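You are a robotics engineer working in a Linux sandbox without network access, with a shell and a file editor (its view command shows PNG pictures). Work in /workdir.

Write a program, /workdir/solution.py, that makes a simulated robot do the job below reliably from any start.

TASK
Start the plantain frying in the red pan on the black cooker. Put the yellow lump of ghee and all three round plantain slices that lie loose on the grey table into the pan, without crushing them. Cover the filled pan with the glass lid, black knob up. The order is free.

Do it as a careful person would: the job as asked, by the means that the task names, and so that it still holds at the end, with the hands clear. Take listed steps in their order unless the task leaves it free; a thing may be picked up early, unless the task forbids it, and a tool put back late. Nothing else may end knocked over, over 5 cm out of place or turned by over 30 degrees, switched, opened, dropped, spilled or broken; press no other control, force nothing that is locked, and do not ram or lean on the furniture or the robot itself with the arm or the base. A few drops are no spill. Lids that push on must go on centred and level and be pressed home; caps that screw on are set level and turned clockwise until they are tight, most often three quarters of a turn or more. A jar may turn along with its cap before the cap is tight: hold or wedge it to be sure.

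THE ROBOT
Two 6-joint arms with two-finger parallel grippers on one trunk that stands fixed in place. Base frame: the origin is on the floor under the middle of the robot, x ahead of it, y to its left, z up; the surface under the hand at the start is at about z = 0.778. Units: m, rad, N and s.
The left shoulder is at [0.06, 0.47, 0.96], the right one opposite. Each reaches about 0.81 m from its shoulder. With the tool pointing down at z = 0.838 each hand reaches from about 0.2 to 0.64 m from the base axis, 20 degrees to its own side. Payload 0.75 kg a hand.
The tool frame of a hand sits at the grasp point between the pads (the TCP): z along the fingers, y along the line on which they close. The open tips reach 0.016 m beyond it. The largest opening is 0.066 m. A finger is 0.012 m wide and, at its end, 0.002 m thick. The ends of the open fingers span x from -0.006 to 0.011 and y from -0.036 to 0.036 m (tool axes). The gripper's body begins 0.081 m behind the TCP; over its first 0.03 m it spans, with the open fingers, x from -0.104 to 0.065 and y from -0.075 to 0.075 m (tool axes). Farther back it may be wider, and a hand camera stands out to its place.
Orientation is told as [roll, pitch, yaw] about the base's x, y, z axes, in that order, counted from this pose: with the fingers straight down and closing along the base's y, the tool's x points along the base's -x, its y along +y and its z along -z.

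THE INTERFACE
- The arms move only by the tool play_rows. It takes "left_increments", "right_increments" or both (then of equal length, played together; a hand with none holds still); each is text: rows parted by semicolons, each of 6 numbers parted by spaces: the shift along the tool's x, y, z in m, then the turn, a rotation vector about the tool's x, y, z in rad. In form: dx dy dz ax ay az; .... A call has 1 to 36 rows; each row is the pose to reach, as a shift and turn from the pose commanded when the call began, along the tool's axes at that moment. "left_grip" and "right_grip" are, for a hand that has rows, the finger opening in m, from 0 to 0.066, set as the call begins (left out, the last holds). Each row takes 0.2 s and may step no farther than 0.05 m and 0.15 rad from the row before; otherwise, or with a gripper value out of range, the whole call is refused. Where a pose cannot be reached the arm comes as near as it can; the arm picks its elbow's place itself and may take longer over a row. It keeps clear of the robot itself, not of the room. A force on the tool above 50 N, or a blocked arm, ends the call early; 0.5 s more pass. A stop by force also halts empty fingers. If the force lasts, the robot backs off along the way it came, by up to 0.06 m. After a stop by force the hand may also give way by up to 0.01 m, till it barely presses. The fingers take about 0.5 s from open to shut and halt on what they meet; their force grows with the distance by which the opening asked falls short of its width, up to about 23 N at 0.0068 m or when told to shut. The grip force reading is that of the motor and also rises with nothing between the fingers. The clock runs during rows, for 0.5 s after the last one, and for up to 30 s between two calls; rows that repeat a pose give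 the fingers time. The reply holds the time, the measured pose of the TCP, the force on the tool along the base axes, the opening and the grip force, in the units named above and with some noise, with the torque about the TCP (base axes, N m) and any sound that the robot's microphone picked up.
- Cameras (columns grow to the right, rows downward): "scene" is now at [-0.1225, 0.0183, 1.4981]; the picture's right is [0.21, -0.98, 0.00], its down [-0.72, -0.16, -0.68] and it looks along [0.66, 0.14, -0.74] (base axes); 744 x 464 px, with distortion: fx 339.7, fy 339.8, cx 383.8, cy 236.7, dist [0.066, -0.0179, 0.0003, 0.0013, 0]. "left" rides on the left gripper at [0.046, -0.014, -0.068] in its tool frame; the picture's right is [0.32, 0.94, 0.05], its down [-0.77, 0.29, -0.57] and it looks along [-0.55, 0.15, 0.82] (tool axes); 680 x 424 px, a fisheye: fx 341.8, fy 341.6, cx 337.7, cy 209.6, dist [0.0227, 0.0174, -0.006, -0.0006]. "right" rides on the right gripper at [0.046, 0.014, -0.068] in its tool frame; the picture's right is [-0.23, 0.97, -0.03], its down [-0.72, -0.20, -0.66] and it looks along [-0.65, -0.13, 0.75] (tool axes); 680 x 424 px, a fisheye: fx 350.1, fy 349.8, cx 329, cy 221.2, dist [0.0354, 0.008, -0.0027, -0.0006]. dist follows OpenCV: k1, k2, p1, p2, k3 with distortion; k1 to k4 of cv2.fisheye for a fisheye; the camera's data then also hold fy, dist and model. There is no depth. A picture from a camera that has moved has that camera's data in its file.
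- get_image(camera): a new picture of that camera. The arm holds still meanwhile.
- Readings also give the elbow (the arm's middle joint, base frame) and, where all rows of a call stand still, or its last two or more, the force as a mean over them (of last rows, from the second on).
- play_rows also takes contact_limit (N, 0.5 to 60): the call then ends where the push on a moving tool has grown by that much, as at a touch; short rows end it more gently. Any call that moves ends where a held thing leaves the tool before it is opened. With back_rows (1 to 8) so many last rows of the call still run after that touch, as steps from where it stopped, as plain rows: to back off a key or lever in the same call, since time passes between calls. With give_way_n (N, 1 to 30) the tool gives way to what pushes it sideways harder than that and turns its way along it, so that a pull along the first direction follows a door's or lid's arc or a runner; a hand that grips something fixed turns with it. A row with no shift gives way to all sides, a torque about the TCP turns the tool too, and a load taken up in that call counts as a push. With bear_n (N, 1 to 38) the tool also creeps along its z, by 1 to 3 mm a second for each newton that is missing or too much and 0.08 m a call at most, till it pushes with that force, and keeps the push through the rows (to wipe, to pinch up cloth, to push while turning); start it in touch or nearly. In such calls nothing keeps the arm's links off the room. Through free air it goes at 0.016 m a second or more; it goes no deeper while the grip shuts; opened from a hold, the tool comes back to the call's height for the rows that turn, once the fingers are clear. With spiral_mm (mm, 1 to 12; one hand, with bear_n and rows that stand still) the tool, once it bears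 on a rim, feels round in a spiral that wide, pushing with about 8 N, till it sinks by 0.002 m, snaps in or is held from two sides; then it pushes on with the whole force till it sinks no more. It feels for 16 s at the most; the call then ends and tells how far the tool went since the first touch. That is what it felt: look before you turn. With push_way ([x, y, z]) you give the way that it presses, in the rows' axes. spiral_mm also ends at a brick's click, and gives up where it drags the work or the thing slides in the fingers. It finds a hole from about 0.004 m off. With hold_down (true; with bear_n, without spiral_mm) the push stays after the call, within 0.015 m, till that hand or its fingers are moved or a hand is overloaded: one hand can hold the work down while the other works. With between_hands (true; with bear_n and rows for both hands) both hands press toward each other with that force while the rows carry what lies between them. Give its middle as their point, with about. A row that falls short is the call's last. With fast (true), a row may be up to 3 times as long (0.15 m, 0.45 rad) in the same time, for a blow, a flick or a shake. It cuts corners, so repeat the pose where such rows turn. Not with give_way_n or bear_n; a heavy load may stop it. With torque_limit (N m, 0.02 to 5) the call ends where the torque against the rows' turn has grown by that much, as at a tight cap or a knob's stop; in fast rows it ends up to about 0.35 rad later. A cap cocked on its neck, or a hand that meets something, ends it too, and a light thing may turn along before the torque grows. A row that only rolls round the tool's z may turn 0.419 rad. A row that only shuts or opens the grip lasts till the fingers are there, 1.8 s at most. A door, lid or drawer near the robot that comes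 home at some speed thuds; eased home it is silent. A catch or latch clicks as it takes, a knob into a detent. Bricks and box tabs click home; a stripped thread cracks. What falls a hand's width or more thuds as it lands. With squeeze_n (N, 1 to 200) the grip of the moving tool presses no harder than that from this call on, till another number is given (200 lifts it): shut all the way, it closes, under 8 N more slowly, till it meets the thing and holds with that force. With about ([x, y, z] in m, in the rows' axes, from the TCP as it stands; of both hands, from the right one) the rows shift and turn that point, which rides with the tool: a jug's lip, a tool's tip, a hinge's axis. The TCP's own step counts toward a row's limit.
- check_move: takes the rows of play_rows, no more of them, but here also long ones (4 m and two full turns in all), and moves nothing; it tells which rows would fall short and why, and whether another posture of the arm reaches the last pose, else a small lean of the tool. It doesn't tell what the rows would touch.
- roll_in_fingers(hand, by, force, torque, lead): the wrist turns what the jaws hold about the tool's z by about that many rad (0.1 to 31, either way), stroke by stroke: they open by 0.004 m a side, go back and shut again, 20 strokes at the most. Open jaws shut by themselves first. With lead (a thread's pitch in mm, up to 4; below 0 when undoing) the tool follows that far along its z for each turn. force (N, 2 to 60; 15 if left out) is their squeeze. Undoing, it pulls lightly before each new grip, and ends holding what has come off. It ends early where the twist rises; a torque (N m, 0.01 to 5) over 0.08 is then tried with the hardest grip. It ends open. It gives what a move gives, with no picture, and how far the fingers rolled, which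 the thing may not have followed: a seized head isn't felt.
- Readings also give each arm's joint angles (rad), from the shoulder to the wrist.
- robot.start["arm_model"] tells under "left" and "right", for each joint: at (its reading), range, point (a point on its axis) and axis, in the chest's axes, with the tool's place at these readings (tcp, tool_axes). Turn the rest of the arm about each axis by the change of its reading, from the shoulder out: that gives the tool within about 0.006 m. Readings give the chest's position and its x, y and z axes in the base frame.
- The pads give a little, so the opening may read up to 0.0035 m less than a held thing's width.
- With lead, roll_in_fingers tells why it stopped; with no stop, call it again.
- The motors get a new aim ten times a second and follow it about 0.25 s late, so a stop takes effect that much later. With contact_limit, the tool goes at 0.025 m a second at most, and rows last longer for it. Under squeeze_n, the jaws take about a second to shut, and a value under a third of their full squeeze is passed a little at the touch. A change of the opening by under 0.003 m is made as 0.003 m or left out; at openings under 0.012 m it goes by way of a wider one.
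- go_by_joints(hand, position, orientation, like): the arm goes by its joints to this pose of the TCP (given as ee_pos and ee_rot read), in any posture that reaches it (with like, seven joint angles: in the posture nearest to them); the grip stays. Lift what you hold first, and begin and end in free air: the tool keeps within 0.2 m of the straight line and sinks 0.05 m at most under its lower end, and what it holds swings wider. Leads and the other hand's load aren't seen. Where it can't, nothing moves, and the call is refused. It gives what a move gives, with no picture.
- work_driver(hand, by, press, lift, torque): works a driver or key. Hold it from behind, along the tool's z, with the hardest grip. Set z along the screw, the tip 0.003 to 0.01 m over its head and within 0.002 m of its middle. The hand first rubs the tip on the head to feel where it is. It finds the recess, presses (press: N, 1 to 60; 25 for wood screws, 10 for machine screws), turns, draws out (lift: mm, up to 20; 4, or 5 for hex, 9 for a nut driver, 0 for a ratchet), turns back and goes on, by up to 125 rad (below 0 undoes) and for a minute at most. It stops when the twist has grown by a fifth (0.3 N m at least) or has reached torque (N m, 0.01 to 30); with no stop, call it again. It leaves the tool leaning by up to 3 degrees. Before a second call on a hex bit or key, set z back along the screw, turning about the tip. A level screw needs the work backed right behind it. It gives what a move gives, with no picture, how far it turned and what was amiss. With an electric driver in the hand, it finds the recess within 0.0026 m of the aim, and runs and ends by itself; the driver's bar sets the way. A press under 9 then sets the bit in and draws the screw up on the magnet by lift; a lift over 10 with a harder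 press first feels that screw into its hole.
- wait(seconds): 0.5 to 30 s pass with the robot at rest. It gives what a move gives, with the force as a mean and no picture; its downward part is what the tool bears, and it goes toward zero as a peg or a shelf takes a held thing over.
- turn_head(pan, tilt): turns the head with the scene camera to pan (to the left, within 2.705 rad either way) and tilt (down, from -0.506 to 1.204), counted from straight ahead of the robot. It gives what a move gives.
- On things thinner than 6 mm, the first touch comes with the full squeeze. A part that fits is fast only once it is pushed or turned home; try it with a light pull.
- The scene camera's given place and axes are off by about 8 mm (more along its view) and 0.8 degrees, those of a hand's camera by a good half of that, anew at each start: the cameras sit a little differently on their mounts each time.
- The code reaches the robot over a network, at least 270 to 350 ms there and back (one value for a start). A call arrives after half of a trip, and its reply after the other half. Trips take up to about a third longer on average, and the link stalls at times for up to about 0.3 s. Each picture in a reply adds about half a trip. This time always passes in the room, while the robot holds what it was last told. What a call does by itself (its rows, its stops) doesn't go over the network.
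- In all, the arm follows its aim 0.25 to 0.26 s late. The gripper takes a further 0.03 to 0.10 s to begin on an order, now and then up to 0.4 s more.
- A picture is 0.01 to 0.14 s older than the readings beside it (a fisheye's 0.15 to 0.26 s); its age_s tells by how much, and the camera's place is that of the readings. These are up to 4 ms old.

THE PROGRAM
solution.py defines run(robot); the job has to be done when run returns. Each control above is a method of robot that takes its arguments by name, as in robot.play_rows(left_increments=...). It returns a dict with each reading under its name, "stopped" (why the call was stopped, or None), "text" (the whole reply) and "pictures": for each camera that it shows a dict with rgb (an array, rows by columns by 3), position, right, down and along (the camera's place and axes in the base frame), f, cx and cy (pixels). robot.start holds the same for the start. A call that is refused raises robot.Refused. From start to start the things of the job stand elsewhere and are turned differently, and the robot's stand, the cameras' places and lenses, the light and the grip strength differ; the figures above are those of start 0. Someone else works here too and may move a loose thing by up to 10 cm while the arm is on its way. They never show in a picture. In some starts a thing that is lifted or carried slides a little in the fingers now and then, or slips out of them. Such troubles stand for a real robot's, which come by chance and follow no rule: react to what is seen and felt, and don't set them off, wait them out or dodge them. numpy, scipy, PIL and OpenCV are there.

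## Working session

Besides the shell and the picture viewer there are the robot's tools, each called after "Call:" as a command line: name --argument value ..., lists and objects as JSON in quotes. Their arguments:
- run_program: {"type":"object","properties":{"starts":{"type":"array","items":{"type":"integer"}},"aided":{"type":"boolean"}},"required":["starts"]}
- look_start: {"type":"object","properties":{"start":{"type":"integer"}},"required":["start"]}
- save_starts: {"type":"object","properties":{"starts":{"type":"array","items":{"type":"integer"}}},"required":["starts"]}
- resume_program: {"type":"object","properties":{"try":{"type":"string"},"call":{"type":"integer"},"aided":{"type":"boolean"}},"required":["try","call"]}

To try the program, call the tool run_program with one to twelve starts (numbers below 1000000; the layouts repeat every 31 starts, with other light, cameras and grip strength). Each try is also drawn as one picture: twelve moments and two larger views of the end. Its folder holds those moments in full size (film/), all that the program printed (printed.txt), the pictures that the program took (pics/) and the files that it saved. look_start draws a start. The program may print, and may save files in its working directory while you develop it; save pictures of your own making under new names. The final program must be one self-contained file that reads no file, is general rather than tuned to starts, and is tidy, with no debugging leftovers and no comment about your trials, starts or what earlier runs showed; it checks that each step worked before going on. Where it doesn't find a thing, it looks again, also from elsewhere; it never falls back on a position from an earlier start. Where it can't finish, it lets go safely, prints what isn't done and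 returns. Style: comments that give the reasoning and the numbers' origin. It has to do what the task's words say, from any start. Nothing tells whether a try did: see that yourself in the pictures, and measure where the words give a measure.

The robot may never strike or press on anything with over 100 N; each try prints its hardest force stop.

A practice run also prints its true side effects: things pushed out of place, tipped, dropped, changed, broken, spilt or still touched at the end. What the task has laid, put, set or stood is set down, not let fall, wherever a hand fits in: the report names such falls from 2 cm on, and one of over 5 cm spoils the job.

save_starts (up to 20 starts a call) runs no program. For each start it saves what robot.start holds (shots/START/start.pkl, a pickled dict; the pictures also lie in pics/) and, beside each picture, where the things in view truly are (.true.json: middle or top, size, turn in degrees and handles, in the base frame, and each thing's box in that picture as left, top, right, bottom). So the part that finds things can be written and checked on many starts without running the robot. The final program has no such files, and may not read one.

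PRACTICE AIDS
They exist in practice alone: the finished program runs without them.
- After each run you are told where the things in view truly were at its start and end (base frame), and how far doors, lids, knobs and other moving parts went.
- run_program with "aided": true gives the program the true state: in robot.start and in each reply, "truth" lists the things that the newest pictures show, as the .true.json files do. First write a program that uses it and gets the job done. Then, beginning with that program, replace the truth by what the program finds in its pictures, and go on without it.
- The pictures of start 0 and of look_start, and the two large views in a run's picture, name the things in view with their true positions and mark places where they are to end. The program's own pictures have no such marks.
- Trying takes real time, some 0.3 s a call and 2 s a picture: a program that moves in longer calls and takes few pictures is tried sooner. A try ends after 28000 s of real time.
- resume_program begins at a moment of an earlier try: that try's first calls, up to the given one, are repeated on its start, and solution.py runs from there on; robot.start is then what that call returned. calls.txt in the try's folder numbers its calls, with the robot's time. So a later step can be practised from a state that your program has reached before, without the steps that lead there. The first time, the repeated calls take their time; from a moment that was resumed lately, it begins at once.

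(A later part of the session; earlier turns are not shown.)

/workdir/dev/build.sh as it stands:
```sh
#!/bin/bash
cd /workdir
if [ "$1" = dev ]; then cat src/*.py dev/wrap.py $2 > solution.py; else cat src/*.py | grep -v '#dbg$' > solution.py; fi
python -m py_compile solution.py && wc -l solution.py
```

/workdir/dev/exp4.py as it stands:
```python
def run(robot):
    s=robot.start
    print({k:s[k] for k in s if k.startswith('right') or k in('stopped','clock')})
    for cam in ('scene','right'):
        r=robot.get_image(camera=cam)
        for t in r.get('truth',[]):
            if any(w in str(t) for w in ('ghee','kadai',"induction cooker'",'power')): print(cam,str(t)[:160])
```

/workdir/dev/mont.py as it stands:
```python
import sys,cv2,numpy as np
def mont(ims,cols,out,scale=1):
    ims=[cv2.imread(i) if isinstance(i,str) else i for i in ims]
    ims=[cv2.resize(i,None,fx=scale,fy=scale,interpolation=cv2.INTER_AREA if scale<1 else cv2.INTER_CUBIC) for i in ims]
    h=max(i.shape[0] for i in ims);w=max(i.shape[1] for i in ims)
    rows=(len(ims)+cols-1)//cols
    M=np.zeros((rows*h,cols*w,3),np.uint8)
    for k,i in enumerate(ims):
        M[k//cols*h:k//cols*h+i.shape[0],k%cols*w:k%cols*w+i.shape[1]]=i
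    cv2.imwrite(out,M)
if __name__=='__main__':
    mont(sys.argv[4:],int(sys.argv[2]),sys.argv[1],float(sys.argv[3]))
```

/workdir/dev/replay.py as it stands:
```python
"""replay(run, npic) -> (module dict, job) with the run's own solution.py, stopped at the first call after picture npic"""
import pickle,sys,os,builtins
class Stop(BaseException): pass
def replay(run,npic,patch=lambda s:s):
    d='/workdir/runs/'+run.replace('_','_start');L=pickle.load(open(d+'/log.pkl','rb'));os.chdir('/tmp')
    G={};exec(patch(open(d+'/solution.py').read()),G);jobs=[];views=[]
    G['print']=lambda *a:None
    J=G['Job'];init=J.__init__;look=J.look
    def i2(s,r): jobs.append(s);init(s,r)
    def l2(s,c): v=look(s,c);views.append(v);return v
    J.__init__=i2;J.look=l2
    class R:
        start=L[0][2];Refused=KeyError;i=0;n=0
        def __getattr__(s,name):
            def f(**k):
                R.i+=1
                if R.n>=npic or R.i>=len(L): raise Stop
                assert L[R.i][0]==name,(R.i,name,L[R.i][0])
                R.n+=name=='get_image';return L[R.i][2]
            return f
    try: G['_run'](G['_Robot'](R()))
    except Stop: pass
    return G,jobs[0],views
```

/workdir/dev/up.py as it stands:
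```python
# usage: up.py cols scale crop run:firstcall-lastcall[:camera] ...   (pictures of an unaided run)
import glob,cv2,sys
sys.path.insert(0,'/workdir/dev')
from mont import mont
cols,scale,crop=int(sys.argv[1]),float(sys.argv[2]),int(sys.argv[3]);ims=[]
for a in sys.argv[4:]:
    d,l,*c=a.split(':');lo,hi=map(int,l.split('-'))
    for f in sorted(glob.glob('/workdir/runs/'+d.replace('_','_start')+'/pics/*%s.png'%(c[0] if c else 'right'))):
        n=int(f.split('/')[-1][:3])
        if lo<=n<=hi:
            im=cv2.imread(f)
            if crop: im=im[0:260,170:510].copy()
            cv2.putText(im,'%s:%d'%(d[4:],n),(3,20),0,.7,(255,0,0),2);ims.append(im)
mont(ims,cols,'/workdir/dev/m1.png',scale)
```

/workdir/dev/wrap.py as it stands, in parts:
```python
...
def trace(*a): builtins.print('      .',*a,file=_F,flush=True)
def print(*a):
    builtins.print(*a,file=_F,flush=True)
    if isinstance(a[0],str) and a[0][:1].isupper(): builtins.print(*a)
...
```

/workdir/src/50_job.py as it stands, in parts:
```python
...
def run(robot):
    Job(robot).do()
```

```bash
cd /workdir; for s in 201576 911000 447005; do echo == $s; grep -E "plan swing|close look|over the top|hover at|drawn|touch at|gripped|width|Looking|holds|report hover" runs/050_start$s/trace.txt | cut -c1-150; done
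```

```text
== 201576
  plan swing 0.00 lean 0.73 short 0.000 aside 0.000 width 0.039
  close look lean 0.65 distance 0.16
  report hover table 3.7 corner [-6.5  3.5  3.7] pan [-7.   1.   7.6] [-3.2  3.6  1.2] [-2.9  3.6  3.7] [-4.   2.9  3.2] [-1.6  2.3  2.9]
  width 0.0409 ghee False
  hover at [-0.0042 -0.0029  0.0289] b 2.2
  touch at [-0.0011  0.002  -0.0009] b 5.0
  holds: share 1.00 opening 0.0657
  gripped [0.0005 0.0016 0.0019] opening 0.0339 b 0.1
  holds: share 1.00 opening 0.0339
  holds: share 1.00 opening 0.0339
  plan swing 0.23 lean 0.85 short 0.000 aside 0.000 width 0.039
  close look lean 0.65 distance 0.16
  report hover table 3.4 corner [-5.6  2.9  3.4] pan [-7.1  1.   7.8] [-2.   3.   0.8] [-1.8  2.9  3.3] [-2.8  2.   3. ]
  width 0.0413 ghee False
  hover at [-0.0055 -0.0036  0.0279] b 3.7
  touch at [-0.0008  0.0009  0.0007] b 5.6
  holds: share 0.96 opening 0.0657
  gripped [ 0.0005 -0.0002  0.0008] opening 0.0339 b 0.1
Looking again: the right arm halted: stopped in row 1 (right hand): the held thing left the tool; the commanded pose is now the measured one.
  holds: share 0.86 opening 0.0339
  holds: share 0.86 opening 0.0339
  plan swing -0.13 lean 0.98 short 0.000 aside -0.033 width 0.036
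  close look lean 0.65 distance 0.17
  report hover table 4.2 corner [-6.4  2.5  4.3] pan [-7.8  0.5  8.5] [-2.9  2.5  1.6] [-3.7  1.6  3.6]
  width 0.0362 ghee False
  hover at [-0.0014  0.0008  0.0471] b 3.8
  drawn from [-0.0002 -0.0012  0.0018] b 4.9
  drawn [-0.0059 -0.0049 -0.0002] b -5.3
  drawn [-0.0121 -0.0115 -0.0008] b -4.3
  drawn [-0.0188 -0.0184 -0.0012] b -3.6
  drawn [-0.0247 -0.0258 -0.0007] b -2.8
  plan swing 0.36 lean 0.88 short 0.000 aside 0.000 width 0.037
  close look lean 0.65 distance 0.16
  report hover table 4.9 corner [-6.9  2.2  5. ] pan [-8.5  0.1  9.5] [-3.4  2.7  2.2] [-4.   1.3  4.1]
  width 0.0374 ghee False
  hover at [-0.0046 -0.0034  0.0261] b 3.3
  touch at [-0.0006  0.0007  0.0005] b 5.3
  holds: share 0.86 opening 0.0657
  gripped [0.0004 0.0011 0.0013] opening 0.0303 b 0.2
Looking again: the right arm halted: stopped in row 5 (right hand): the held thing left the tool; the commanded pose is now the measured one.
  holds: share 0.86 opening 0.0300
  holds: share 0.86 opening 0.0300
  plan swing -0.04 lean 0.62 short 0.002 aside -0.039 width 0.051
  close look lean 0.30 distance 0.29
  report hover table 5.1 corner [-6.8  2.4  5.1] pan [-8.4  0.2  9.5] [-3.2  2.7  2.3]
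  width 0.0519 ghee True
  over the top
  hover at [-0.0009  0.      0.0433] b 2.7
Looking again: something stops the hand above the food.
  plan swing -0.09 lean 0.62 short 0.002 aside -0.045 width 0.052
  close look lean 0.28 distance 0.29
  report hover table 5.6 corner [-7.2  2.1  5.7] pan [-8.7 -0.1 10. ] [-3.6  2.4  2.4]
  width 0.0522 ghee True
  over the top
  hover at [-0.0039 -0.0023  0.0278] b 2.6
  drawn from [ 0.     -0.0014  0.0006] b 3.4
  drawn [ 0.0175 -0.0502 -0.0103] b 0.9
  plan swing -0.36 lean 0.88 short 0.000 aside 0.000 width 0.048
  close look lean 0.62 distance 0.16
  report hover table 5.4 corner [-7.2  2.2  5.5] pan [-8.7  0.1 10. ] [-0.4  2.   2.3]
  width 0.0486 ghee True
  hover at [-0.0058 -0.0002  0.027 ] b 3.5
  touch at [-0.0003 -0.0001  0.0002] b 5.3
  holds: share 1.00 opening 0.0660
  gripped [0.0023 0.002  0.0057] opening 0.0342 b -0.5
  holds: share 0.18 opening 0.0342
Looking again: the fingers missed a piece of food.
== 911000
  plan swing 0.00 lean 0.43 short 0.000 aside 0.000 width 0.039
  close look lean 0.43 distance 0.16
  report hover table 1.3 corner [-5.5 -2.1  0.9] pan [-4.  -1.1  3.7] [-2.2 -2.3 -0.8] [-2.  -2.6  1.6] [-2.8 -3.6  0.9] [-2.  -2.6  0.4]
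  width 0.0390 ghee False
  hover at [-0.0042 -0.0035  0.0298] b 1.9
  touch at [-0.0004  0.     -0.0008] b 4.9
  holds: share 0.98 opening 0.0661
  gripped [0.0005 0.0013 0.0006] opening 0.0342 b 0.0
  holds: share 1.00 opening 0.0342
  holds: share 1.00 opening 0.0342
  plan swing 0.00 lean 0.73 short 0.000 aside 0.000 width 0.039
  close look lean 0.65 distance 0.16
  report hover table 0.4 corner [-4.3 -2.7  0.1] pan [-3.1 -1.7  2.8] [-0.9 -2.9 -1.7] [-1.  -3.3  0.6] [-1.5 -4.5  0.1]
  width 0.0410 ghee False
  hover at [-0.0059 -0.0029  0.0304] b 2.2
  touch at [0.0015 0.0008 0.0007] b 5.2
  holds: share 1.00 opening 0.0661
  gripped [0.002  0.0005 0.0006] opening 0.0354 b 0.2
  holds: share 1.00 opening 0.0351
  holds: share 1.00 opening 0.0351
  plan swing 0.41 lean 0.90 short 0.000 aside 0.000 width 0.037
  close look lean 0.65 distance 0.16
  report hover table 1.2 corner [-4.8 -3.   0.9] pan [-3.4 -2.1  3.5] [-1.4 -3.2 -0.9] [-2.1 -4.8  0.7]
  width 0.0364 ghee False
  hover at [-0.0044 -0.0039  0.0266] b 4.0
  touch at [-0.0004  0.0022  0.0007] b 5.4
  holds: share 0.86 opening 0.0661
  gripped [-0.0014  0.0036  0.0002] opening 0.0444 b -0.6
  gripped [0.0015 0.0018 0.0038] opening 0.029 b -0.2
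Looking again: the right arm halted: stopped in row 1 (right hand): the held thing left the tool; the commanded pose is now the measured one.
  holds: share 0.86 opening 0.0287
  holds: share 0.63 opening 0.0287
  plan swing 0.68 lean 0.88 short 0.000 aside -0.004 width 0.041
  close look lean 0.65 distance 0.16
  report hover table 1.1 corner [-4.7 -2.9  0.9] pan [-3.4 -2.   3.5] [-1.3 -3.2 -1. ]
  width 0.0423 ghee True
  hover at [ 0.002  -0.0012  0.0477] b 3.2
Looking again: something stops the hand above the table.
Looking again: the right arm halted: stopped in row 1 (right hand): the force on the tool passed its limit at 50 N (the readings are from after the st
  plan swing 0.63 lean 0.93 short 0.004 aside -0.007 width 0.042
  close look lean 0.65 distance 0.17
  report hover table 1.1 corner [-4.7 -2.9  0.9] pan [-3.3 -2.   3.5] [-0.5 -2.4 -1.9]
  width 0.0427 ghee True
  hover at [-0.0036 -0.0037  0.0279] b 3.5
  touch at [-0.0001  0.0014 -0.0002] b 4.8
  holds: share 1.00 opening 0.0655
  gripped [-0.0003  0.0036  0.0009] opening 0.0374 b 0.7
Looking again: the right arm halted: stopped in row 2 (right hand): the held thing left the tool; the commanded pose is now the measured one.
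  holds: share 1.00 opening 0.0304
  holds: share 1.00 opening 0.0304
== 447005
  plan swing 0.00 lean 0.62 short 0.000 aside 0.000 width 0.040
  close look lean 0.62 distance 0.16
  report hover table 6.1 corner [ 2.1 -1.1  5.9] pan [ 3.3 -2.   7.7] [6.3 0.4 4. ] [ 5.8 -0.7  6.3] [ 5.2 -1.3  7.1] [ 6.8 -1.   5. ]
  width 0.0398 ghee False
  hover at [-0.0058 -0.0018  0.0296] b 1.8
  touch at [ 0.0014  0.0001 -0.001 ] b 5.0
  holds: share 0.96 opening 0.0660
  gripped [0.0023 0.0007 0.0007] opening 0.0333 b -0.2
  holds: share 0.96 opening 0.0333
  holds: share 0.94 opening 0.0333
  plan swing 0.09 lean 0.83 short 0.000 aside 0.000 width 0.040
  close look lean 0.65 distance 0.16
  report hover table 5.0 corner [ 3.1 -1.3  4.7] pan [ 3.8 -1.8  6.9] [7.4 0.2 2.9] [ 6.7 -1.1  5.3] [ 6.3 -1.9  6.1]
  width 0.0414 ghee False
  hover at [-0.0046 -0.0032  0.0281] b 3.2
  touch at [ 0.0003 -0.0002  0.0007] b 5.8
  holds: share 0.94 opening 0.0660
  gripped [ 0.0021 -0.0016 -0.0003] opening 0.0381 b -0.6
  holds: share 0.92 opening 0.0326
  holds: share 0.90 opening 0.0326
  plan swing -0.09 lean 0.98 short 0.000 aside -0.033 width 0.038
  close look lean 0.65 distance 0.16
  report hover table 4.8 corner [ 2.6 -1.3  4.4] pan [ 3.5 -1.6  6.5] [6.7 0.2 2.9] [ 5.3 -2.2  5.8]
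  width 0.0363 ghee False
  over the top
  hover at [-0.0041 -0.0017  0.0292] b 2.6
  drawn from [ 0.0036  0.0019 -0.0004] b 5.2
  drawn [-0.0059 -0.004   0.0003] b -2.5
  drawn [-0.0123 -0.0108 -0.0002] b -2.7
  drawn [-0.0184 -0.0176 -0.0004] b -2.0
  drawn [-0.0253 -0.0244 -0.0014] b -2.1
Looking again: the right arm halted: it fell short.
  plan swing 0.23 lean 0.88 short 0.000 aside 0.000 width 0.038
  close look lean 0.65 distance 0.16
  report hover table 5.8 corner [ 2.6 -1.6  5.2] pan [ 3.4 -1.9  7.5] [ 6.7 -0.6  3.3] [ 5.2 -3.3  6.2]
  width 0.0375 ghee False
  hover at [-0.004  -0.0039  0.0262] b 3.2
  touch at [0.0025 0.0009 0.0006] b 5.5
  holds: share 0.86 opening 0.0660
  gripped [0.0025 0.0025 0.0012] opening 0.0323 b 0.6
  holds: share 0.94 opening 0.0320
  holds: share 0.63 opening 0.0320
  plan swing 0.41 lean 0.98 short 0.004 aside -0.033 width 0.045
  close look lean 0.65 distance 0.21
  report hover table 5.7 corner [ 2.8 -1.6  5.2] pan [ 3.5 -1.8  7.4] [ 7.  -0.8  3.5]
  width 0.0460 ghee True
  hover at [-0.0048 -0.001   0.0276] b 3.2
  drawn from [-0.0002  0.0001  0.0006] b 4.8
  drawn [ 0.0318 -0.0502 -0.0005] b 3.7
  plan swing 0.36 lean 0.85 short 0.000 aside 0.000 width 0.054
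  close look lean 0.65 distance 0.16
  report hover table 5.5 corner [ 3.  -1.5  4.8] pan [ 3.7 -1.7  7.1] [ 7.4 -0.4  5. ]
  width 0.0556 ghee True
  hover at [-0.0054 -0.0038  0.0271] b 3.8
  touch at [-0.0012  0.0013 -0.0002] b 5.1
  holds: share 1.00 opening 0.0660
  gripped [0.001  0.002  0.0037] opening 0.0377 b -0.8
  holds: share 0.88 opening 0.0374
  holds: share 0.92 opening 0.0374
```

```bash
cd /workdir && grep -B14 -A4 "above the food" runs/050_start201576/trace.txt | cut -c1-190; echo; grep -B22 -A8 "above the table" runs/050_start911000/trace.txt | cut -c1-190; echo;  grep -B10 -A5 "fell short" runs/050_start447005/trace.txt | cut -c1-190
```

```text
      . 231.8 r 7 cmd [ 0.6039 -0.1916  1.032 ] err [-1.7 -0.3  3.4] [ 0.1 -0.3  0.3] b 2.0 w 0.066 0.0 q [0.49, 0.756, 0.0, 0.532, -0.047, 1.484, 0.106] None
      . 233.2 r 3 cmd [ 0.604  -0.1914  0.9584] err [ 0.6  0.4 -8.7] [-0.4  0.5  0.2] b -1.3 w 0.066 0.0 q [0.489, 0.775, 0.0, 0.77, -0.049, 1.293, 0.112] None
  [pic 36 call 153 right]
  food shift [-0.0481  0.2505  0.0276] matched 1 of 1
  report hover table 5.1 corner [-6.8  2.4  5.1] pan [-8.4  0.2  9.5] [-3.2  2.7  2.3]
  width 0.0519 ghee True
  over the top
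      . 235.8 r 6 cmd [ 0.5984 -0.1944  1.0481] err [  1.1   0.8 -24.5] [-1.3  2.1 -0.1] b -4.5 w 0.066 0.1 q [0.49, 0.644, 0.0, 0.787, -0.052, 1.292, 0.119] None
      . 238.6 r 9 cmd [ 0.7191 -0.1929  1.0302] err [-1.9  1.1  2.7] [-0.1  0.1 -0.3] b 3.0 w 0.066 0.1 q [0.407, 0.888, 0.0, 0.476, -0.026, 0.929, 0.033] None
      . 241.9 r 12 cmd [ 0.7209 -0.192   0.8518] err [-1.   0.3  3.4] [ 0.2 -0.1 -0.1] b 2.7 w 0.066 0.1 q [0.403, 1.133, 0.0, 0.501, -0.019, 0.866, 0.03] None
  hover at [-0.0009  0.      0.0433] b 2.7
      . 243.1 r 2 cmd [ 0.7219 -0.192   0.8259] err [-0.6  0.6  2.5] [ 0.1  0.1 -0.1] b 2.1 w 0.066 0.0 q [0.403, 1.185, 0.0, 0.482, -0.019, 0.84, 0.03] None
      . 244.1 r 1 cmd [ 0.7213 -0.1922  0.816 ] err [ 2.3  1.8 13.2] [ 0.6 -1.  -0. ] b 4.0 w 0.066 0.1 q [0.403, 1.19, 0.0, 0.476, -0.021, 0.827, 0.03] None
      . 245.3 r 1 cmd [ 0.7184 -0.1934  0.8058] err [ 4.4  2.3 22.2] [ 0.7 -1.7 -0.1] b 6.2 w 0.066 0.0 q [0.403, 1.189, 0.0, 0.48, -0.023, 0.831, 0.03] None
Looking again: something stops the hand above the food.
      . 246.8 r 1 cmd [ 0.723  -0.2044  0.8058] err [ 1.9  4.4 16.8] [ 0.8 -1.3  0.2] b -1.3 w 0.066 0.0 q [0.389, 1.19, 0.0, 0.49, -0.017, 0.824, 0.03] None
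      . 247.8 r 1 cmd [ 0.723  -0.2044  0.8058] err [ 2.   4.2 16.8] [ 0.8 -1.3  0.1] b -1.2 w 0.066 0.0 q [0.389, 1.19, 0.0, 0.49, -0.017, 0.824, 0.03] None
      . 250.1 r 7 cmd [ 0.7357 -0.1992  0.8968] err [-0.3  2.8  1.6] [0.5 0.  0.1] b -4.0 w 0.066 0.1 q [0.387, 1.094, 0.0, 0.471, -0.012, 0.836, 0.026] None
      . 251.9 r 5 cmd [ 0.7338 -0.1973  1.0296] err [-1.2  0.3 -2.8] [0.  0.2 0.1] b -4.6 w 0.066 0.1 q [0.387, 0.894, 0.0, 0.518, -0.01, 0.813, 0.026] None

      . 193.2 r 1 cmd [0.4088 0.0538 0.8616] err [ 2.9 -3.1  7.3] [-0.3 -1.  -0.2] b 2.1 w 0.0447 0.0 q [0.888, 0.791, 0.0, 1.073, 0.372, 0.862, -0.829] None
      . 195.4 r 7 cmd [0.4136 0.0597 0.9519] err [  0.6  -1.5 -22.6] [-2.3  0.7 -0.3] b -4.6 w 0.0447 0.0 q [0.895, 0.702, 0.0, 1.063, 0.367, 0.864, -0.819] None
      . 197.0 r 3 cmd [0.4142 0.0585 1.0269] err [  1.5  -1.5 -11.8] [-1.4 -0.1  0. ] b -1.4 w 0.0447 0.0 q [0.895, 0.691, 0.0, 0.787, 0.29, 1.148, -0.702] None
      . 198.2 r 1 cmd [0.4142 0.0585 1.0269] err [ 1.7 -1.3 -9.1] [-1.1 -0.2 -0. ] b -1.1 w 0.0655 0.2 q [0.895, 0.691, 0.0, 0.78, 0.288, 1.152, -0.698] None
      . 200.7 r 8 cmd [ 0.4074 -0.0365  1.0554] err [  0.6   3.1 -17.9] [-1.9  0.5  0.2] b -4.5 w 0.0655 0.0 q [0.908, 0.62, 0.0, 0.74, -0.026, 1.569, -0.031] None
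  [pic 30 call 130 right]
  rim right 66 [0.0006 0.0002 0.    ] 0.1181
  filling [[0.022, 0.041], [-0.002, -0.044], [-0.041, 0.018]]
  easiest cost 2.62 room 0.0151
  plan swing 0.68 lean 0.88 short 0.000 aside -0.004 width 0.041
  easiest cost 5.38 room 0.0267
  close look lean 0.65 distance 0.16
      . 204.6 r 10 cmd [ 0.651  -0.1556  1.0255] err [-0.6 -1.   8.9] [-0.2 -0.4 -0.5] b 2.6 w 0.0655 0.0 q [0.354, 0.878, 0.0, 0.443, 0.492, 1.248, -0.918] None
      . 206.9 r 7 cmd [ 0.6527 -0.1555  0.8416] err [-0.4 -2.9  8.9] [ 0.2 -0.4 -0.2] b 3.7 w 0.0655 0.1 q [0.353, 0.998, 0.0, 0.789, 0.576, 0.941, -1.133] None
  [pic 31 call 133 right]
  food shift [ 0.2187 -0.2961 -0.2995] matched 1 of 1
  report hover table 1.1 corner [-4.7 -2.9  0.9] pan [-3.4 -2.   3.5] [-1.3 -3.2 -1. ]
  width 0.0423 ghee True
      . 209.4 r 5 cmd [ 0.6717 -0.1125  0.8338] err [ 1.7 -1.1  8.1] [-0.3 -0.6 -0.1] b 3.2 w 0.0655 0.0 q [0.372, 1.155, 0.0, 0.607, 0.806, 0.859, -1.246] None
  hover at [ 0.002  -0.0012  0.0477] b 3.2
      . 210.7 r 2 cmd [ 0.6698 -0.1112  0.8053] err [ 4.  -1.  13.7] [ 0.4 -1.  -0.3] b 3.0 w 0.0655 0.0 q [0.372, 1.196, 0.0, 0.609, 0.845, 0.827, -1.295] None
      . 211.9 r 2 cmd [ 0.6674 -0.1116  0.7903] err [ 7.2  0.  27.9] [ 0.7 -1.9 -0.4] b 5.6 w 0.0655 0.1 q [0.374, 1.199, 0.0, 0.607, 0.846, 0.82, -1.297] None
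Looking again: something stops the hand above the table.
      . 213.1 r 1 cmd [ 0.6733 -0.1219  0.7903] err [ 3.5  6.7 30.4] [ 0.7 -2.   0.4] b -0.5 w 0.0655 0.1 q [0.367, 1.197, 0.0, 0.602, 0.846, 0.827, -1.299] stopped in row 1 (right hand): th
Looking again: the right arm halted: stopped in row 1 (right hand): the force on the tool passed its limit at 50 N (the readings are from after the stop); the commanded pose is now the measu
      . 214.1 r 1 cmd [ 0.6826 -0.1255  0.8207] err [0.5 5.2 9.5] [ 0.4 -0.5  0.2] b 3.1 w 0.0655 0.1 q [0.356, 1.192, 0.0, 0.585, 0.84, 0.834, -1.285] None
      . 215.1 r 1 cmd [ 0.6826 -0.1255  0.8207] err [0.6 5.2 9.6] [ 0.4 -0.5  0.2] b 3.1 w 0.0655 0.2 q [0.356, 1.192, 0.0, 0.583, 0.84, 0.834, -1.285] None
      . 217.4 r 7 cmd [ 0.6939 -0.1214  0.9105] err [ -4.3   0.7 -27.2] [-0.8  2.3  0.2] b -5.2 w 0.0655 0.1 q [0.353, 1.105, 0.0, 0.609, 0.845, 0.829, -1.295] None
      . 219.0 r 4 cmd [ 0.6884 -0.1211  1.0219] err [ -3.2   2.1 -21.8] [-0.5  1.8  0.2] b -3.8 w 0.0655 0.0 q [0.353, 0.958, 0.0, 0.55, 0.803, 0.911, -1.189] None
      . 221.9 r 10 cmd [ 0.4076 -0.0367  1.0554] err [-3.7 -1.   5.5] [ 0.3 -1.2  0.3] b 1.0 w 0.0655 0.1 q [0.909, 0.557, 0.0, 0.777, -0.028, 1.546, -0.031] None
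  [pic 32 call 143 right]

  drawn [-0.0123 -0.0108 -0.0002] b -2.7
      . 165.1 r 1 cmd [ 0.725  -0.159   0.8197] err [ -5.5   1.7 -23.7] [-0.1  1.8  0.1] b -2.1 w 0.066 0.0 q [0.449, 1.105, 0.0, 0.953, -0.284, 0.072, 0.307] None
      . 166.5 r 3 cmd [ 0.7191 -0.167   0.8197] err [ -5.5   3.  -23.6] [-0.   1.9  0.3] b -2.0 w 0.066 0.1 q [0.44, 1.073, 0.0, 1.018, -0.281, 0.04, 0.3] None
  drawn [-0.0184 -0.0176 -0.0004] b -2.0
      . 167.6 r 1 cmd [ 0.7191 -0.167   0.8197] err [ -5.5   2.9 -23.6] [-0.1  1.9  0.3] b -2.3 w 0.066 0.1 q [0.44, 1.073, 0.0, 1.019, -0.283, 0.04, 0.3] None
      . 169.0 r 3 cmd [ 0.7131 -0.1751  0.8197] err [ -5.6   3.3 -24. ] [-0.1  2.1  0.3] b -2.1 w 0.066 0.1 q [0.431, 1.04, 0.0, 1.087, -0.326, 0.003, 0.342] None
  drawn [-0.0253 -0.0244 -0.0014] b -2.1
  [pic 24 call 111 right]
      . 170.5 r 1 cmd [ 0.7131 -0.1751  0.8197] err [ -5.6   3.2 -24. ] [0.1 2.1 0.3] b -3.0 w 0.066 0.1 q [0.431, 1.04, 0.0, 1.087, -0.321, 0.003, 0.337] None
      . 171.5 r 7 cmd [ 0.724  -0.1701  0.9105] err [ -16.5   -1.8 -114.8] [-2.9  8.6  0.4] b -2.9 w 0.066 0.2 q [0.431, 1.04, 0.0, 1.087, -0.321, 0.003, 0.337] None
Looking again: the right arm halted: it fell short.
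      . 172.5 r 1 cmd [ 0.7075 -0.1719  0.7957] err [0. 0. 0.] [0. 0. 0.] b -2.6 w 0.066 0.0 q [0.431, 1.04, 0.0, 1.087, -0.321, 0.003, 0.337] None
      . 174.8 r 7 cmd [ 0.7211 -0.1656  0.8868] err [ -1.6  -4.8 -19.5] [-1.8  1.6 -0. ] b -4.8 w 0.066 0.0 q [0.428, 0.935, 0.0, 1.091, -0.305, 0.019, 0.304] None
      . 176.6 r 5 cmd [ 0.719  -0.1669  1.0136] err [  1.4  -3.4 -20.4] [-1.7  1.8 -0.4] b -5.2 w 0.066 0.0 q [0.426, 0.782, 0.0, 0.922, 0.01, 0.38, -0.023] None
      . 180.0 r 13 cmd [ 0.3888 -0.0463  1.0582] err [-1.2 -3.4  6.7] [-0.8 -1.6 -0.3] b 1.9 w 0.066 0.1 q [0.904, 0.569, 0.0, 0.726, 0.012, 1.684, -0.063] None
  [pic 25 call 118 right]
```

```bash
cd /workdir && cat > dev/q2.py <<'E'
import sys,re,glob
for f in sorted(sum([glob.glob('/workdir/runs/%s_*/trace.txt'%r) for r in sys.argv[1:]],[])):
    L=open(f).read().split('\n');o=[];mx=0
    for i,l in enumerate(L):
        m=re.search(r' r \d+ cmd.* q \[[^,]*, ([^,]*),',l)
        if m: q=float(m.group(1));mx=max(mx,q)
        if l.startswith('  touch at') or 'drawn from' in l: o.append('%.3f'%q)
        if 'something stops' in l: o.append('STOP%.3f'%q)
    print(f.split('/')[-2],'max',mx,*o)
E
python dev/q2.py 017 018 019 021 022 027 029 049 050; python dev/up.py 2 .8 0 050_911000:133-133 050_911000:150-175
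```

```text
017_start10 max 1.052 0.822 0.831 0.986 1.052
017_start11 max 1.124 0.805 0.827 1.066 1.082 1.124
017_start12 max 1.155 0.824 0.883 1.155 1.145
017_start17 max 1.147 0.829 0.881 1.145 1.140
017_start34 max 1.196 0.822 0.878 1.176 1.173
017_start45 max 1.208 0.874 1.002 1.206
017_start47 max 1.19 0.871 0.986 1.176 1.166 1.180 1.178 1.187 1.178 1.187 1.171 1.161 1.190
017_start54 max 1.197 0.829 0.932 1.114 1.197
017_start59 max 1.192 0.836 0.895 1.175 1.187 1.182 1.190
017_start9 max 1.154 0.819 0.855 1.152 1.121
018_start14 max 1.206 0.864 0.979 1.203 1.161 1.159 1.155 1.154
018_start16 max 1.182 0.864 0.960 0.967 1.182 1.080
018_start45 max 1.208 0.871 0.979 1.192 1.107 1.199 1.161 1.169
018_start47 max 1.176 0.862 0.953 1.173 1.173 1.176 1.175 1.175 1.136
019_start10 max 1.059 0.813 0.824 0.813 1.056 1.059 1.056
019_start12 max 1.194 0.822 0.935 1.148 1.194
019_start14 max 1.215 0.876 0.976 1.210 1.089 1.213 1.187 1.180
019_start16 max 1.194 0.859 0.956 1.176 1.072 1.178 1.194
019_start45 max 1.215 0.876 0.979 1.201 1.100 1.210
019_start47 max 1.19 0.853 0.953 1.178 1.087 1.169 1.187 1.189
021_start76 max 1.215 0.876 0.986 1.204 1.164 1.208 1.162
022_start24 max 0.974 0.771 0.782 0.974 0.960
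022_start78 max 1.197 0.853 0.956 1.173 1.197 1.124 1.166 1.185
027_start107 max 1.215 0.897 0.885 0.979 1.215 1.140 1.194 1.196 1.054 1.061
027_start18 max 1.213 0.826 0.862 1.208 1.213
027_start19 max 1.182 1.182 1.089
027_start25 max 1.023 0.784 0.785 0.791 1.023 1.011
027_start26 max 1.168 0.813 0.876 0.763 0.703 1.168 1.159 0.836 0.873 0.881 0.890 0.887 0.878
027_start27 max 1.117 0.812 0.845 1.058 1.117
027_start29 max 1.089 0.820 0.831 1.031 1.089
027_start30 max 1.206 0.801 0.935 1.098 1.201
027_start65 max 1.203 0.826 0.888 0.881 1.203 1.190
027_start90 max 1.203 0.829 0.890 1.203 1.178 1.044
029_start12 max 1.201 0.824 0.880 1.145 1.154 1.201
029_start26 max 1.164 0.817 0.890 1.143 1.164
029_start4 max 1.194 0.819 0.866 1.194 1.148
029_start7 max 1.007 0.810 0.810 1.007 0.984
029_start78 max 1.185 0.866 0.962 1.171 1.112 1.176 1.178
029_start9 max 1.164 0.810 0.867 1.164 1.150
049_start119099 max 1.19 0.826 0.890 1.189 1.138 1.058
050_start201576 max 1.19 0.871 0.984 1.187 1.134 STOP1.189 1.176 1.175
050_start391806 max 1.201 0.829 0.895 1.199 1.168 1.045
050_start447005 max 1.185 0.860 0.956 1.183 1.108 1.175 1.157
050_start564398 max 1.189 0.819 0.932 1.138 1.189
050_start866414 max 1.187 0.806 0.874 1.185 1.166
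050_start911000 max 1.199 0.820 0.885 1.183 STOP1.199 1.192
```

View /workdir/dev/m1.png

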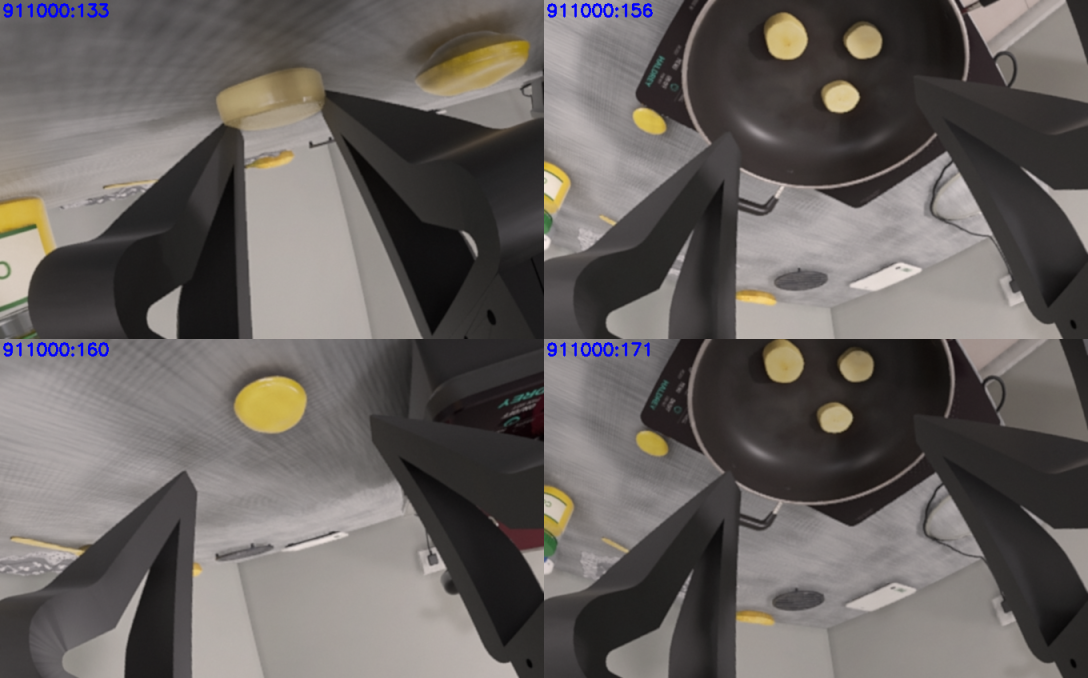

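```bash
cd /workdir && cat src/30_map.py
```

```text
# ---------------------------------------------------------------- the map

class Touch:
    """The moment at which a hand's fingertips rest on the table; the map takes it like a view."""

    def __init__(self, hand, reading):
        self.camera = hand
        self.tool = self.told = read_pose(reading, hand)
        self.opening = reading[hand + "_gripper_width"]


class Map:
    """Least-squares estimate of the things' places and of the cameras' and arms' errors."""

    PIXEL = 0.003       # the angle of one pixel, taken as the error of a sighting

    def __init__(self, arms):
        self.arms = arms
        self.value, self.prior = {}, {}
        self.sightings = {}                 # view: [(kind, landmark, rays)]
        self.latest = {}                    # hand: its newest view in the map
        # A camera's error is a turn and a shift, of the sizes that the robot's data state.
        self.add("scene", np.zeros(6), [0.012] * 3 + [0.008, 0.008, 0.012])
        for hand in arms:
            self.add((hand, "mount"), np.zeros(6), [0.008] * 3 + [0.005] * 3)
            # An arm's error is an offset of each joint, largest in the wrist, and a sag.
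            self.add((hand, "arm"), np.zeros(9), [0.02] * 3 + [0.045] * 3 + [0.003, 0.003, 0.006])
        self.add("table", [TABLE_Z], [0.04])

    def add(self, name, value, spread):
        self.value[name] = np.array(value, float)
        self.prior[name] = np.array(value, float), np.array(spread, float)

    def landmark(self, place, height, height_spread, extra=0.0, extra_spread=1.0):
        """A new landmark: x, y, its height over the table and a radius or a direction."""
        name = len(self.value)
        self.add(name, [place[0], place[1], height, extra], [0.1, 0.1, height_spread, extra_spread])
        return name

    @property
    def table(self):
        return self.value["table"][0]

    def where(self, landmark):
        return self.value[landmark][:3] + self.table * UP

    def extra(self, landmark):
        return self.value[landmark][3]

    def arm_error(self, hand, twists, view=None):
        """Turn and shift from the read pose of the TCP to its true pose."""
        offsets = self.value[hand, "arm"]
        error = twists @ (offsets[:6] + self.value.get(view, 0.0))
        return turn(error[:3]), error[3:] + offsets[6:]

    def place(self, view):
        """Put a view's camera where the map now holds it to have been."""
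        origin, axes = view.told
        if view.camera == "scene":
            error = self.value["scene"]
            view.origin, view.axes = origin + axes @ error[3:], axes @ turn(error[:3])
            return
        position, tool = view.tool
        if not hasattr(view, "twists"):
            view.twists = self.arms[view.camera].twists(position, tool)
        twist, shift = self.arm_error(view.camera, view.twists, view)
        mount = self.value[view.camera, "mount"]
        view.true_tool = position + shift, twist @ tool
        view.origin = position + shift + twist @ (origin - position + tool @ mount[3:])
        view.axes = twist @ axes @ turn(mount[:3])

    def note(self, view, kind, landmark, rays):
        if view not in self.sightings and view.camera != "scene":
            # The joints' play makes each posture's error a little different.
            self.add(view, np.zeros(6), [0.0015] * 3 + [0.008, 0.006, 0.008])
            self.latest[view.camera] = view
        self.sightings.setdefault(view, []).append((kind, landmark, rays))

    def misfits(self, view):
        """For each sighting of a view, how far it is from the map, in standard errors."""
        self.place(view)
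        misfits = []
        for kind, landmark, rays in self.sightings[view]:
            if kind == "point":
                misfit = (view.rays_to(self.where(landmark)) - rays) / self.PIXEL
                misfit /= np.hypot(1, 0.001 / self.PIXEL    # a lump's middle is vague by 1 mm
                                   / np.linalg.norm(self.where(landmark) - view.origin))
            elif kind == "width":
                distance = np.linalg.norm(self.where(landmark) - view.origin)
                misfit = np.array([self.extra(landmark) / distance - rays]) / (2 * self.PIXEL)
            elif kind in ("tips", "touch"):
                position, tool = view.true_tool
                ends = np.array([finger_outline(side, view.opening)[:4] for side in (1, -1)])
                ends = position + ends @ tool.T
                misfit = ((view.rays_to(ends[:, 0]) - rays).ravel() / self.PIXEL if kind == "tips"
                          else np.array([ends[..., 2].min() - self.table]) / 0.0007)
            else:
                middle, extra = self.where(landmark), self.extra(landmark)
                places = view.on_level(rays, middle[2])
                if kind == "ring":
                    off = np.linalg.norm(places - middle, axis=1) - extra
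                else:
                    off = (places - middle) @ heading(extra - (kind == "right edge") * np.pi / 2)
                # Neighbouring places on a curve err alike; ten of them count as one.
                misfit = off / np.linalg.norm(places - view.origin, axis=1) / self.PIXEL / 10 ** 0.5
            misfits.append(misfit)
        return misfits

    def solve(self, tolerances=(20, 6, 3)):
        """Gauss-Newton steps that give less and less weight to sightings that don't fit."""
        ends = np.cumsum([len(value) for value in self.value.values()])
        slots = {name: np.arange(end - len(value), end)
                 for (name, value), end in zip(self.value.items(), ends)}
        mean, spread = (np.concatenate([prior[i] for prior in self.prior.values()]) for i in (0, 1))
        for tolerance in tolerances:
            normal = np.diag(spread ** -2.0)
            gradient = (np.concatenate(list(self.value.values())) - mean) / spread ** 2
            for view, sightings in self.sightings.items():
                names = ["scene"] if view.camera == "scene" else [
                    (view.camera, "arm"), (view.camera, "mount"), view]
                names += dict.fromkeys(["table"] + [s[1] for s in sightings if s[1] is not None])
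                misfits = self.misfits(view)
                weight = np.concatenate([np.full(len(m), 1 / (1 + m @ m / tolerance ** 2))
                                         for m in misfits])
                misfit, slopes = np.concatenate(misfits), []
                for name in names:
                    for i in range(len(self.value[name])):
                        self.value[name][i] += 1e-5
                        slopes.append((np.concatenate(self.misfits(view)) - misfit) / 1e-5)
                        self.value[name][i] -= 1e-5
                slopes, used = np.array(slopes), np.concatenate([slots[name] for name in names])
                normal[np.ix_(used, used)] += slopes * weight @ slopes.T
                gradient[used] += slopes * weight @ misfit
            step = np.linalg.solve(normal, gradient)
            for name, slot in slots.items():
                self.value[name] -= step[slot]
        for view in self.sightings:
            self.place(view)
```

```bash
cd /workdir && sed -n 133,138p runs/050_start911000/calls.txt; sed -n 157,160p runs/050_start201576/calls.txt; cp dev/exp4.py solution.py
```

```text
133 207.2 s get_image
134 209.4 s play_rows
135 210.7 s play_rows
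136 211.9 s play_rows
137 213.1 s play_rows
138 214.1 s play_rows
157 243.1 s play_rows
158 244.1 s play_rows
159 245.3 s play_rows
160 246.8 s play_rows
```

Call:
resume_program --try "050_start911000" --call 136 --aided true

```text
start 911000: the program ran to its end; ended at 213 s after 2 calls; force stops 0; side effects: none; picture: runs/051_start911000/film.png
truly, at the start (base frame, m): ghee lump middle [0.671, -0.109, 0.784]; red kadai pan middle [0.456, 0.024, 0.881], turned -179.0 degrees; plantain slice middle [0.662, -0.189, 0.78]; plantain slice middle [0.632, -0.257, 0.782]; plantain slice middle [0.723, -0.154, 0.781]; glass pan lid middle [0.51, 0.547, 0.806], turned 55.0 degrees; lock key middle [0.35, -0.069, 0.835], slid to -0.0 (shut 0.0, open 0.001); timer key middle [0.374, -0.072, 0.835], slid to -0.0 (shut 0.0, open 0.001); down key middle [0.397, -0.075, 0.835], slid to -0.0 (shut 0.0, open 0.001); induction cooker middle [0.467, 0.074, 0.805], turned -6.0 degrees
truly, at the end (base frame, m): ghee lump middle [0.671, -0.109, 0.784]; red kadai pan middle [0.456, 0.024, 0.881], turned -179.0 degrees; plantain slice middle [0.476, 0.062, 0.844]; plantain slice middle [0.451, -0.024, 0.846]; plantain slice middle [0.413, 0.04, 0.845]; glass pan lid middle [0.51, 0.547, 0.806], turned 55.0 degrees; cashew bowl middle [0.81, -0.352, 0.796], turned -98.0 degrees; spoon rest middle [0.648, -0.389, 0.789], turned 155.0 degrees; induction cooker middle [0.467, 0.074, 0.805], turned -6.0 degrees; ghee jar middle [0.908, -0.269, 0.827], turned -58.0 degrees; down key middle [0.397, -0.075, 0.835], slid to -0.0 (shut 0.0, open 0.001); lid middle [0.908, -0.269, 0.875], turned -58.0 degrees; timer key middle [0.374, -0.072, 0.835],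 slid to -0.0 (shut 0.0, open 0.001); lock key middle [0.35, -0.069, 0.835], slid to -0.0 (shut 0.0, open 0.001); yellow spoon middle [1.023, -0.086, 0.782], turned 75.0 degrees; lid middle [1.035, -0.3, 0.844], turned -133.0 degrees
truly, parts that move: lock key slides from 0 (shut) to 1 (open) mm: -0 at the start, -0 to -0 on the way, -0 at the end; timer key slides from 0 (shut) to 1 (open) mm: -0 at the start, -0 to -0 on the way, -0 at the end; down key slides from 0 (shut) to 1 (open) mm: -0 at the start, -0 to -0 on the way, -0 at the end
{'stopped': None, 'clock': 211.9, 'right_ee_pos': [0.6745, -0.1115, 0.8182], 'right_ee_rot': [-0.099, -0.887, 1.284], 'right_force': [-12.9, -6.3, 10.7], 'right_ft_torque': [-0.04, 0.25, 0.22], 'right_gripper_width': 0.0655, 'right_grasp_force': 0.1, 'right_joint angles': [0.374, 1.199, 0.0, 0.607, 0.846, 0.82, -1.297], 'right_elbow': [0.3399, -0.3599, 1.0139], "right joints allow a turn about the tool's z of": [4.363, -1.745]}
scene {'name': 'ghee lump', 'centre': [0.671, -0.109, 0.784], 'corners': [[0.69, -0.111, 0.784], [0.674, -0.084, 0.784], [0.651, -0.115, 0.784], [0.668, -0.134, 0.784
scene {'name': 'red kadai pan', 'centre': [0.456, 0.024, 0.881], 'size': [0.326, 0.242, 0.092], 'yaw': -179.0, 'tilt': 0, 'foot_top_z': [0.835, 0.927], 'handles': [[0
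scene {'name': 'induction cooker', 'centre': [0.467, 0.074, 0.805], 'size': [0.31, 0.383, 0.06], 'yaw': -6.0, 'tilt': 0, 'foot_top_z': [0.775, 0.835]}
scene {'name': 'ghee jar', 'centre': [0.908, -0.269, 0.827], 'size': [0.087, 0.087, 0.104], 'yaw': -58.0, 'tilt': 0, 'foot_top_z': [0.775, 0.879]}
right {'name': 'ghee lump', 'centre': [0.671, -0.109, 0.784], 'corners': [[0.69, -0.111, 0.784], [0.674, -0.084, 0.784], [0.651, -0.115, 0.784], [0.668, -0.134, 0.784
right {'name': 'red kadai pan', 'centre': [0.456, 0.024, 0.881], 'size': [0.326, 0.242, 0.092], 'yaw': -179.0, 'tilt': 0, 'foot_top_z': [0.835, 0.927], 'handles': [[0
right {'name': 'induction cooker', 'centre': [0.467, 0.074, 0.805], 'size': [0.31, 0.383, 0.06], 'yaw': -6.0, 'tilt': 0, 'foot_top_z': [0.775, 0.835]}
right {'name': 'ghee jar', 'centre': [0.908, -0.269, 0.827], 'size': [0.087, 0.087, 0.104], 'yaw': -58.0, 'tilt': 0, 'foot_top_z': [0.775, 0.879]}
```

Call:
resume_program --try "050_start201576" --call 159 --aided true

```text
start 201576: the program ran to its end; ended at 247 s after 2 calls; force stops 0; side effects: none; picture: runs/052_start201576/film.png
truly, at the start (base frame, m): ghee lump middle [0.713, -0.159, 0.789]; red kadai pan middle [0.49, -0.024, 0.886], turned -107.0 degrees; plantain slice middle [0.72, -0.239, 0.785]; plantain slice middle [0.703, -0.311, 0.787]; plantain slice middle [0.773, -0.193, 0.786]; glass pan lid middle [0.488, 0.45, 0.811], turned -54.0 degrees; lock key middle [0.39, -0.182, 0.839], slid to -0.0 (shut 0.0, open 0.001); timer key middle [0.415, -0.18, 0.839], slid to -0.0 (shut 0.0, open 0.001); down key middle [0.437, -0.178, 0.839], slid to -0.0 (shut 0.0, open 0.001); induction cooker middle [0.477, -0.019, 0.81], turned 5.0 degrees
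truly, at the end (base frame, m): ghee lump middle [0.713, -0.159, 0.789]; red kadai pan middle [0.49, -0.024, 0.886], turned -107.0 degrees; plantain slice middle [0.465, 0.005, 0.849]; plantain slice middle [0.523, -0.003, 0.851]; plantain slice middle [0.502, -0.066, 0.85]; glass pan lid middle [0.488, 0.45, 0.811], turned -54.0 degrees; cashew bowl middle [0.888, -0.324, 0.801], turned -99.0 degrees; spoon rest middle [0.755, -0.41, 0.795], turned 171.0 degrees; ghee jar middle [0.965, -0.201, 0.83], turned -159.0 degrees; lid middle [0.965, -0.201, 0.876], turned -159.0 degrees; down key middle [0.437, -0.178, 0.839], slid to -0.0 (shut 0.0, open 0.001); induction cooker middle [0.477, -0.019, 0.81], turned 5.0 degrees; timer key middle [0.415, -0.18, 0.839], slid to -0.0 (shut 0.0, open 0.001); lock key middle [0.39, -0.182, 0.839], slid to -0.0 (shut 0.0, open 0.001); spoon middle [0.892, -0.523, 0.789], turned 60.0 degrees; yellow spoon middle [1.054, -0.068, 0.787], turned 86.0 degrees
truly, parts that move: lock key slides from 0 (shut) to 1 (open) mm: -0 at the start, -0 to -0 on the way, -0 at the end; timer key slides from 0 (shut) to 1 (open) mm: -0 at the start, -0 to -0 on the way, -0 at the end; down key slides from 0 (shut) to 1 (open) mm: -0 at the start, -0 to -0 on the way, -0 at the end; socket switch turns from -8 (shut) to 8 (open) degrees: 8 at the start, 8 to 8 on the way, 8 at the end
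{'stopped': None, 'clock': 245.3, 'right_ee_pos': [0.7228, -0.1911, 0.8283], 'right_ee_rot': [-0.005, -0.644, 0.384], 'right_force': [-39.7, -16.5, 9.3], 'right_ft_torque': [0.08, -0.25, -0.05], 'right_gripper_width': 0.066, 'right_grasp_force': 0.0, 'right_joint angles': [0.403, 1.189, 0.0, 0.48, -0.023, 0.831, 0.03], 'right_elbow': [0.3362, -0.352, 1.017], "right joints allow a turn about the tool's z of": [2.967, -2.967]}
scene {'name': 'ghee lump', 'centre': [0.713, -0.159, 0.789], 'corners': [[0.732, -0.157, 0.789], [0.711, -0.134, 0.789], [0.694, -0.169, 0.789], [0.715, -0.185, 0.78
scene {'name': 'red kadai pan', 'centre': [0.49, -0.024, 0.886], 'size': [0.326, 0.242, 0.092], 'yaw': -107.0, 'tilt': 0, 'foot_top_z': [0.84, 0.932], 'handles': [[0.
scene {'name': 'ghee jar', 'centre': [0.965, -0.201, 0.83], 'size': [0.084, 0.084, 0.1], 'yaw': -159.0, 'tilt': 0, 'foot_top_z': [0.78, 0.88]}
scene {'name': 'induction cooker', 'centre': [0.477, -0.019, 0.81], 'size': [0.31, 0.383, 0.06], 'yaw': 5.0, 'tilt': 0, 'foot_top_z': [0.78, 0.84]}
right {'name': 'ghee lump', 'centre': [0.713, -0.159, 0.789], 'corners': [[0.732, -0.157, 0.789], [0.711, -0.134, 0.789], [0.694, -0.169, 0.789], [0.715, -0.185, 0.78
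right {'name': 'red kadai pan', 'centre': [0.49, -0.024, 0.886], 'size': [0.326, 0.242, 0.092], 'yaw': -107.0, 'tilt': 0, 'foot_top_z': [0.84, 0.932], 'handles': [[0.
right {'name': 'ghee jar', 'centre': [0.965, -0.201, 0.83], 'size': [0.084, 0.084, 0.1], 'yaw': -159.0, 'tilt': 0, 'foot_top_z': [0.78, 0.88]}
right {'name': 'induction cooker', 'centre': [0.477, -0.019, 0.81], 'size': [0.31, 0.383, 0.06], 'yaw': 5.0, 'tilt': 0, 'foot_top_z': [0.78, 0.84]}
```

```bash
cd /workdir && dev/build.sh && cat > dev/p2.py <<'E'
import sys,re,numpy as np
sys.path.insert(0,'/workdir/dev')
from replay import replay
from multiprocessing import Pool
np.set_printoptions(precision=3,suppress=True,linewidth=200)
def one(run):
    G,job,views=replay(run,999)
    t=open('/workdir/runs/'+run.replace('_','_start')+'/trace.txt').read()
    q=max(float(x) for x in re.findall(r' r \d+ cmd.* q \[[^,]*, ([^,]*),',t))
    o=job.map.value['right','arm']
    return '%s maxq %.3f true %.3f %s %s'%(run,q,q+o[1],o,'STOP'*('something stops' in t))
if __name__=='__main__':
    with Pool(2,maxtasksperchild=1) as p:
        for o in p.imap(one,sys.argv[1:]): print(o,flush=True)
E
OMP_NUM_THREADS=1 timeout 570 python dev/p2.py 050_911000 050_201576 050_391806 050_447005 050_564398 050_866414 049_119099 027_107 027_18 027_30 027_65 027_90 029_12 021_76 019_14 019_45
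```

```text
1740 solution.py
050_911000 maxq 1.199 true 1.201 [-0.0159  0.0019 -0.0007  0.014   0.0349  0.0192  0.0006  0.0003  0.    ] STOP
050_201576 maxq 1.190 true 1.182 [-0.007  -0.0075 -0.0041  0.0257  0.0302 -0.0362  0.0009 -0.0002 -0.0024] STOP
050_391806 maxq 1.201 true 1.204 [-0.0038  0.0034 -0.0043  0.0051 -0.037   0.0373  0.0001  0.0002 -0.0028] 
050_447005 maxq 1.185 true 1.182 [ 0.0089 -0.0033 -0.0068 -0.0411 -0.0136  0.0538  0.0006  0.0009 -0.0011] 
050_564398 maxq 1.189 true 1.185 [-0.0001 -0.0038  0.0018 -0.0021 -0.0026 -0.0003 -0.     -0.0004 -0.0004] 
050_866414 maxq 1.187 true 1.191 [ 0.0159  0.0037 -0.0023 -0.0885 -0.0533  0.0227  0.0005  0.0005 -0.0009] 
049_119099 maxq 1.190 true 1.192 [ 0.0104  0.0023 -0.001   0.0031 -0.0378  0.0423 -0.      0.0002 -0.0002] 
027_107 maxq 1.215 true 1.222 [ 0.0142  0.0067 -0.0361  0.0086  0.0523 -0.0432 -0.0007 -0.0013 -0.0007] 
027_18 maxq 1.213 true 1.205 [-0.0016 -0.0079  0.0037 -0.0061 -0.0094 -0.0254  0.0001 -0.0005 -0.0019] 
027_30 maxq 1.206 true 1.205 [ 0.0051 -0.0012 -0.0024 -0.0266 -0.0221  0.0306 -0.0001  0.0003 -0.0019] 
027_65 maxq 1.203 true 1.207 [-0.0136  0.0044  0.0012  0.0148  0.0324  0.0091  0.0015  0.0001 -0.0019] 
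027_90 maxq 1.203 true 1.205 [ 0.0076  0.0018 -0.0037  0.0025 -0.0355  0.039  -0.0007  0.0006 -0.0017] 
029_12 maxq 1.201 true 1.197 [-0.0081 -0.0038  0.0008  0.     -0.0042 -0.0021  0.     -0.0002 -0.0004] 
021_76 maxq 1.215 true 1.211 [-0.0191 -0.0044 -0.0061  0.0273  0.0308 -0.0444  0.002   0.0002 -0.0001] 
019_14 maxq 1.215 true 1.209 [-0.0172 -0.0062  0.0065  0.0287  0.0265 -0.0435  0.0006 -0.0001  0.0009] 
019_45 maxq 1.215 true 1.212 [-0.0131 -0.0032 -0.0026  0.027   0.0267 -0.0444 -0.0002 -0.0004 -0.0019] 
```

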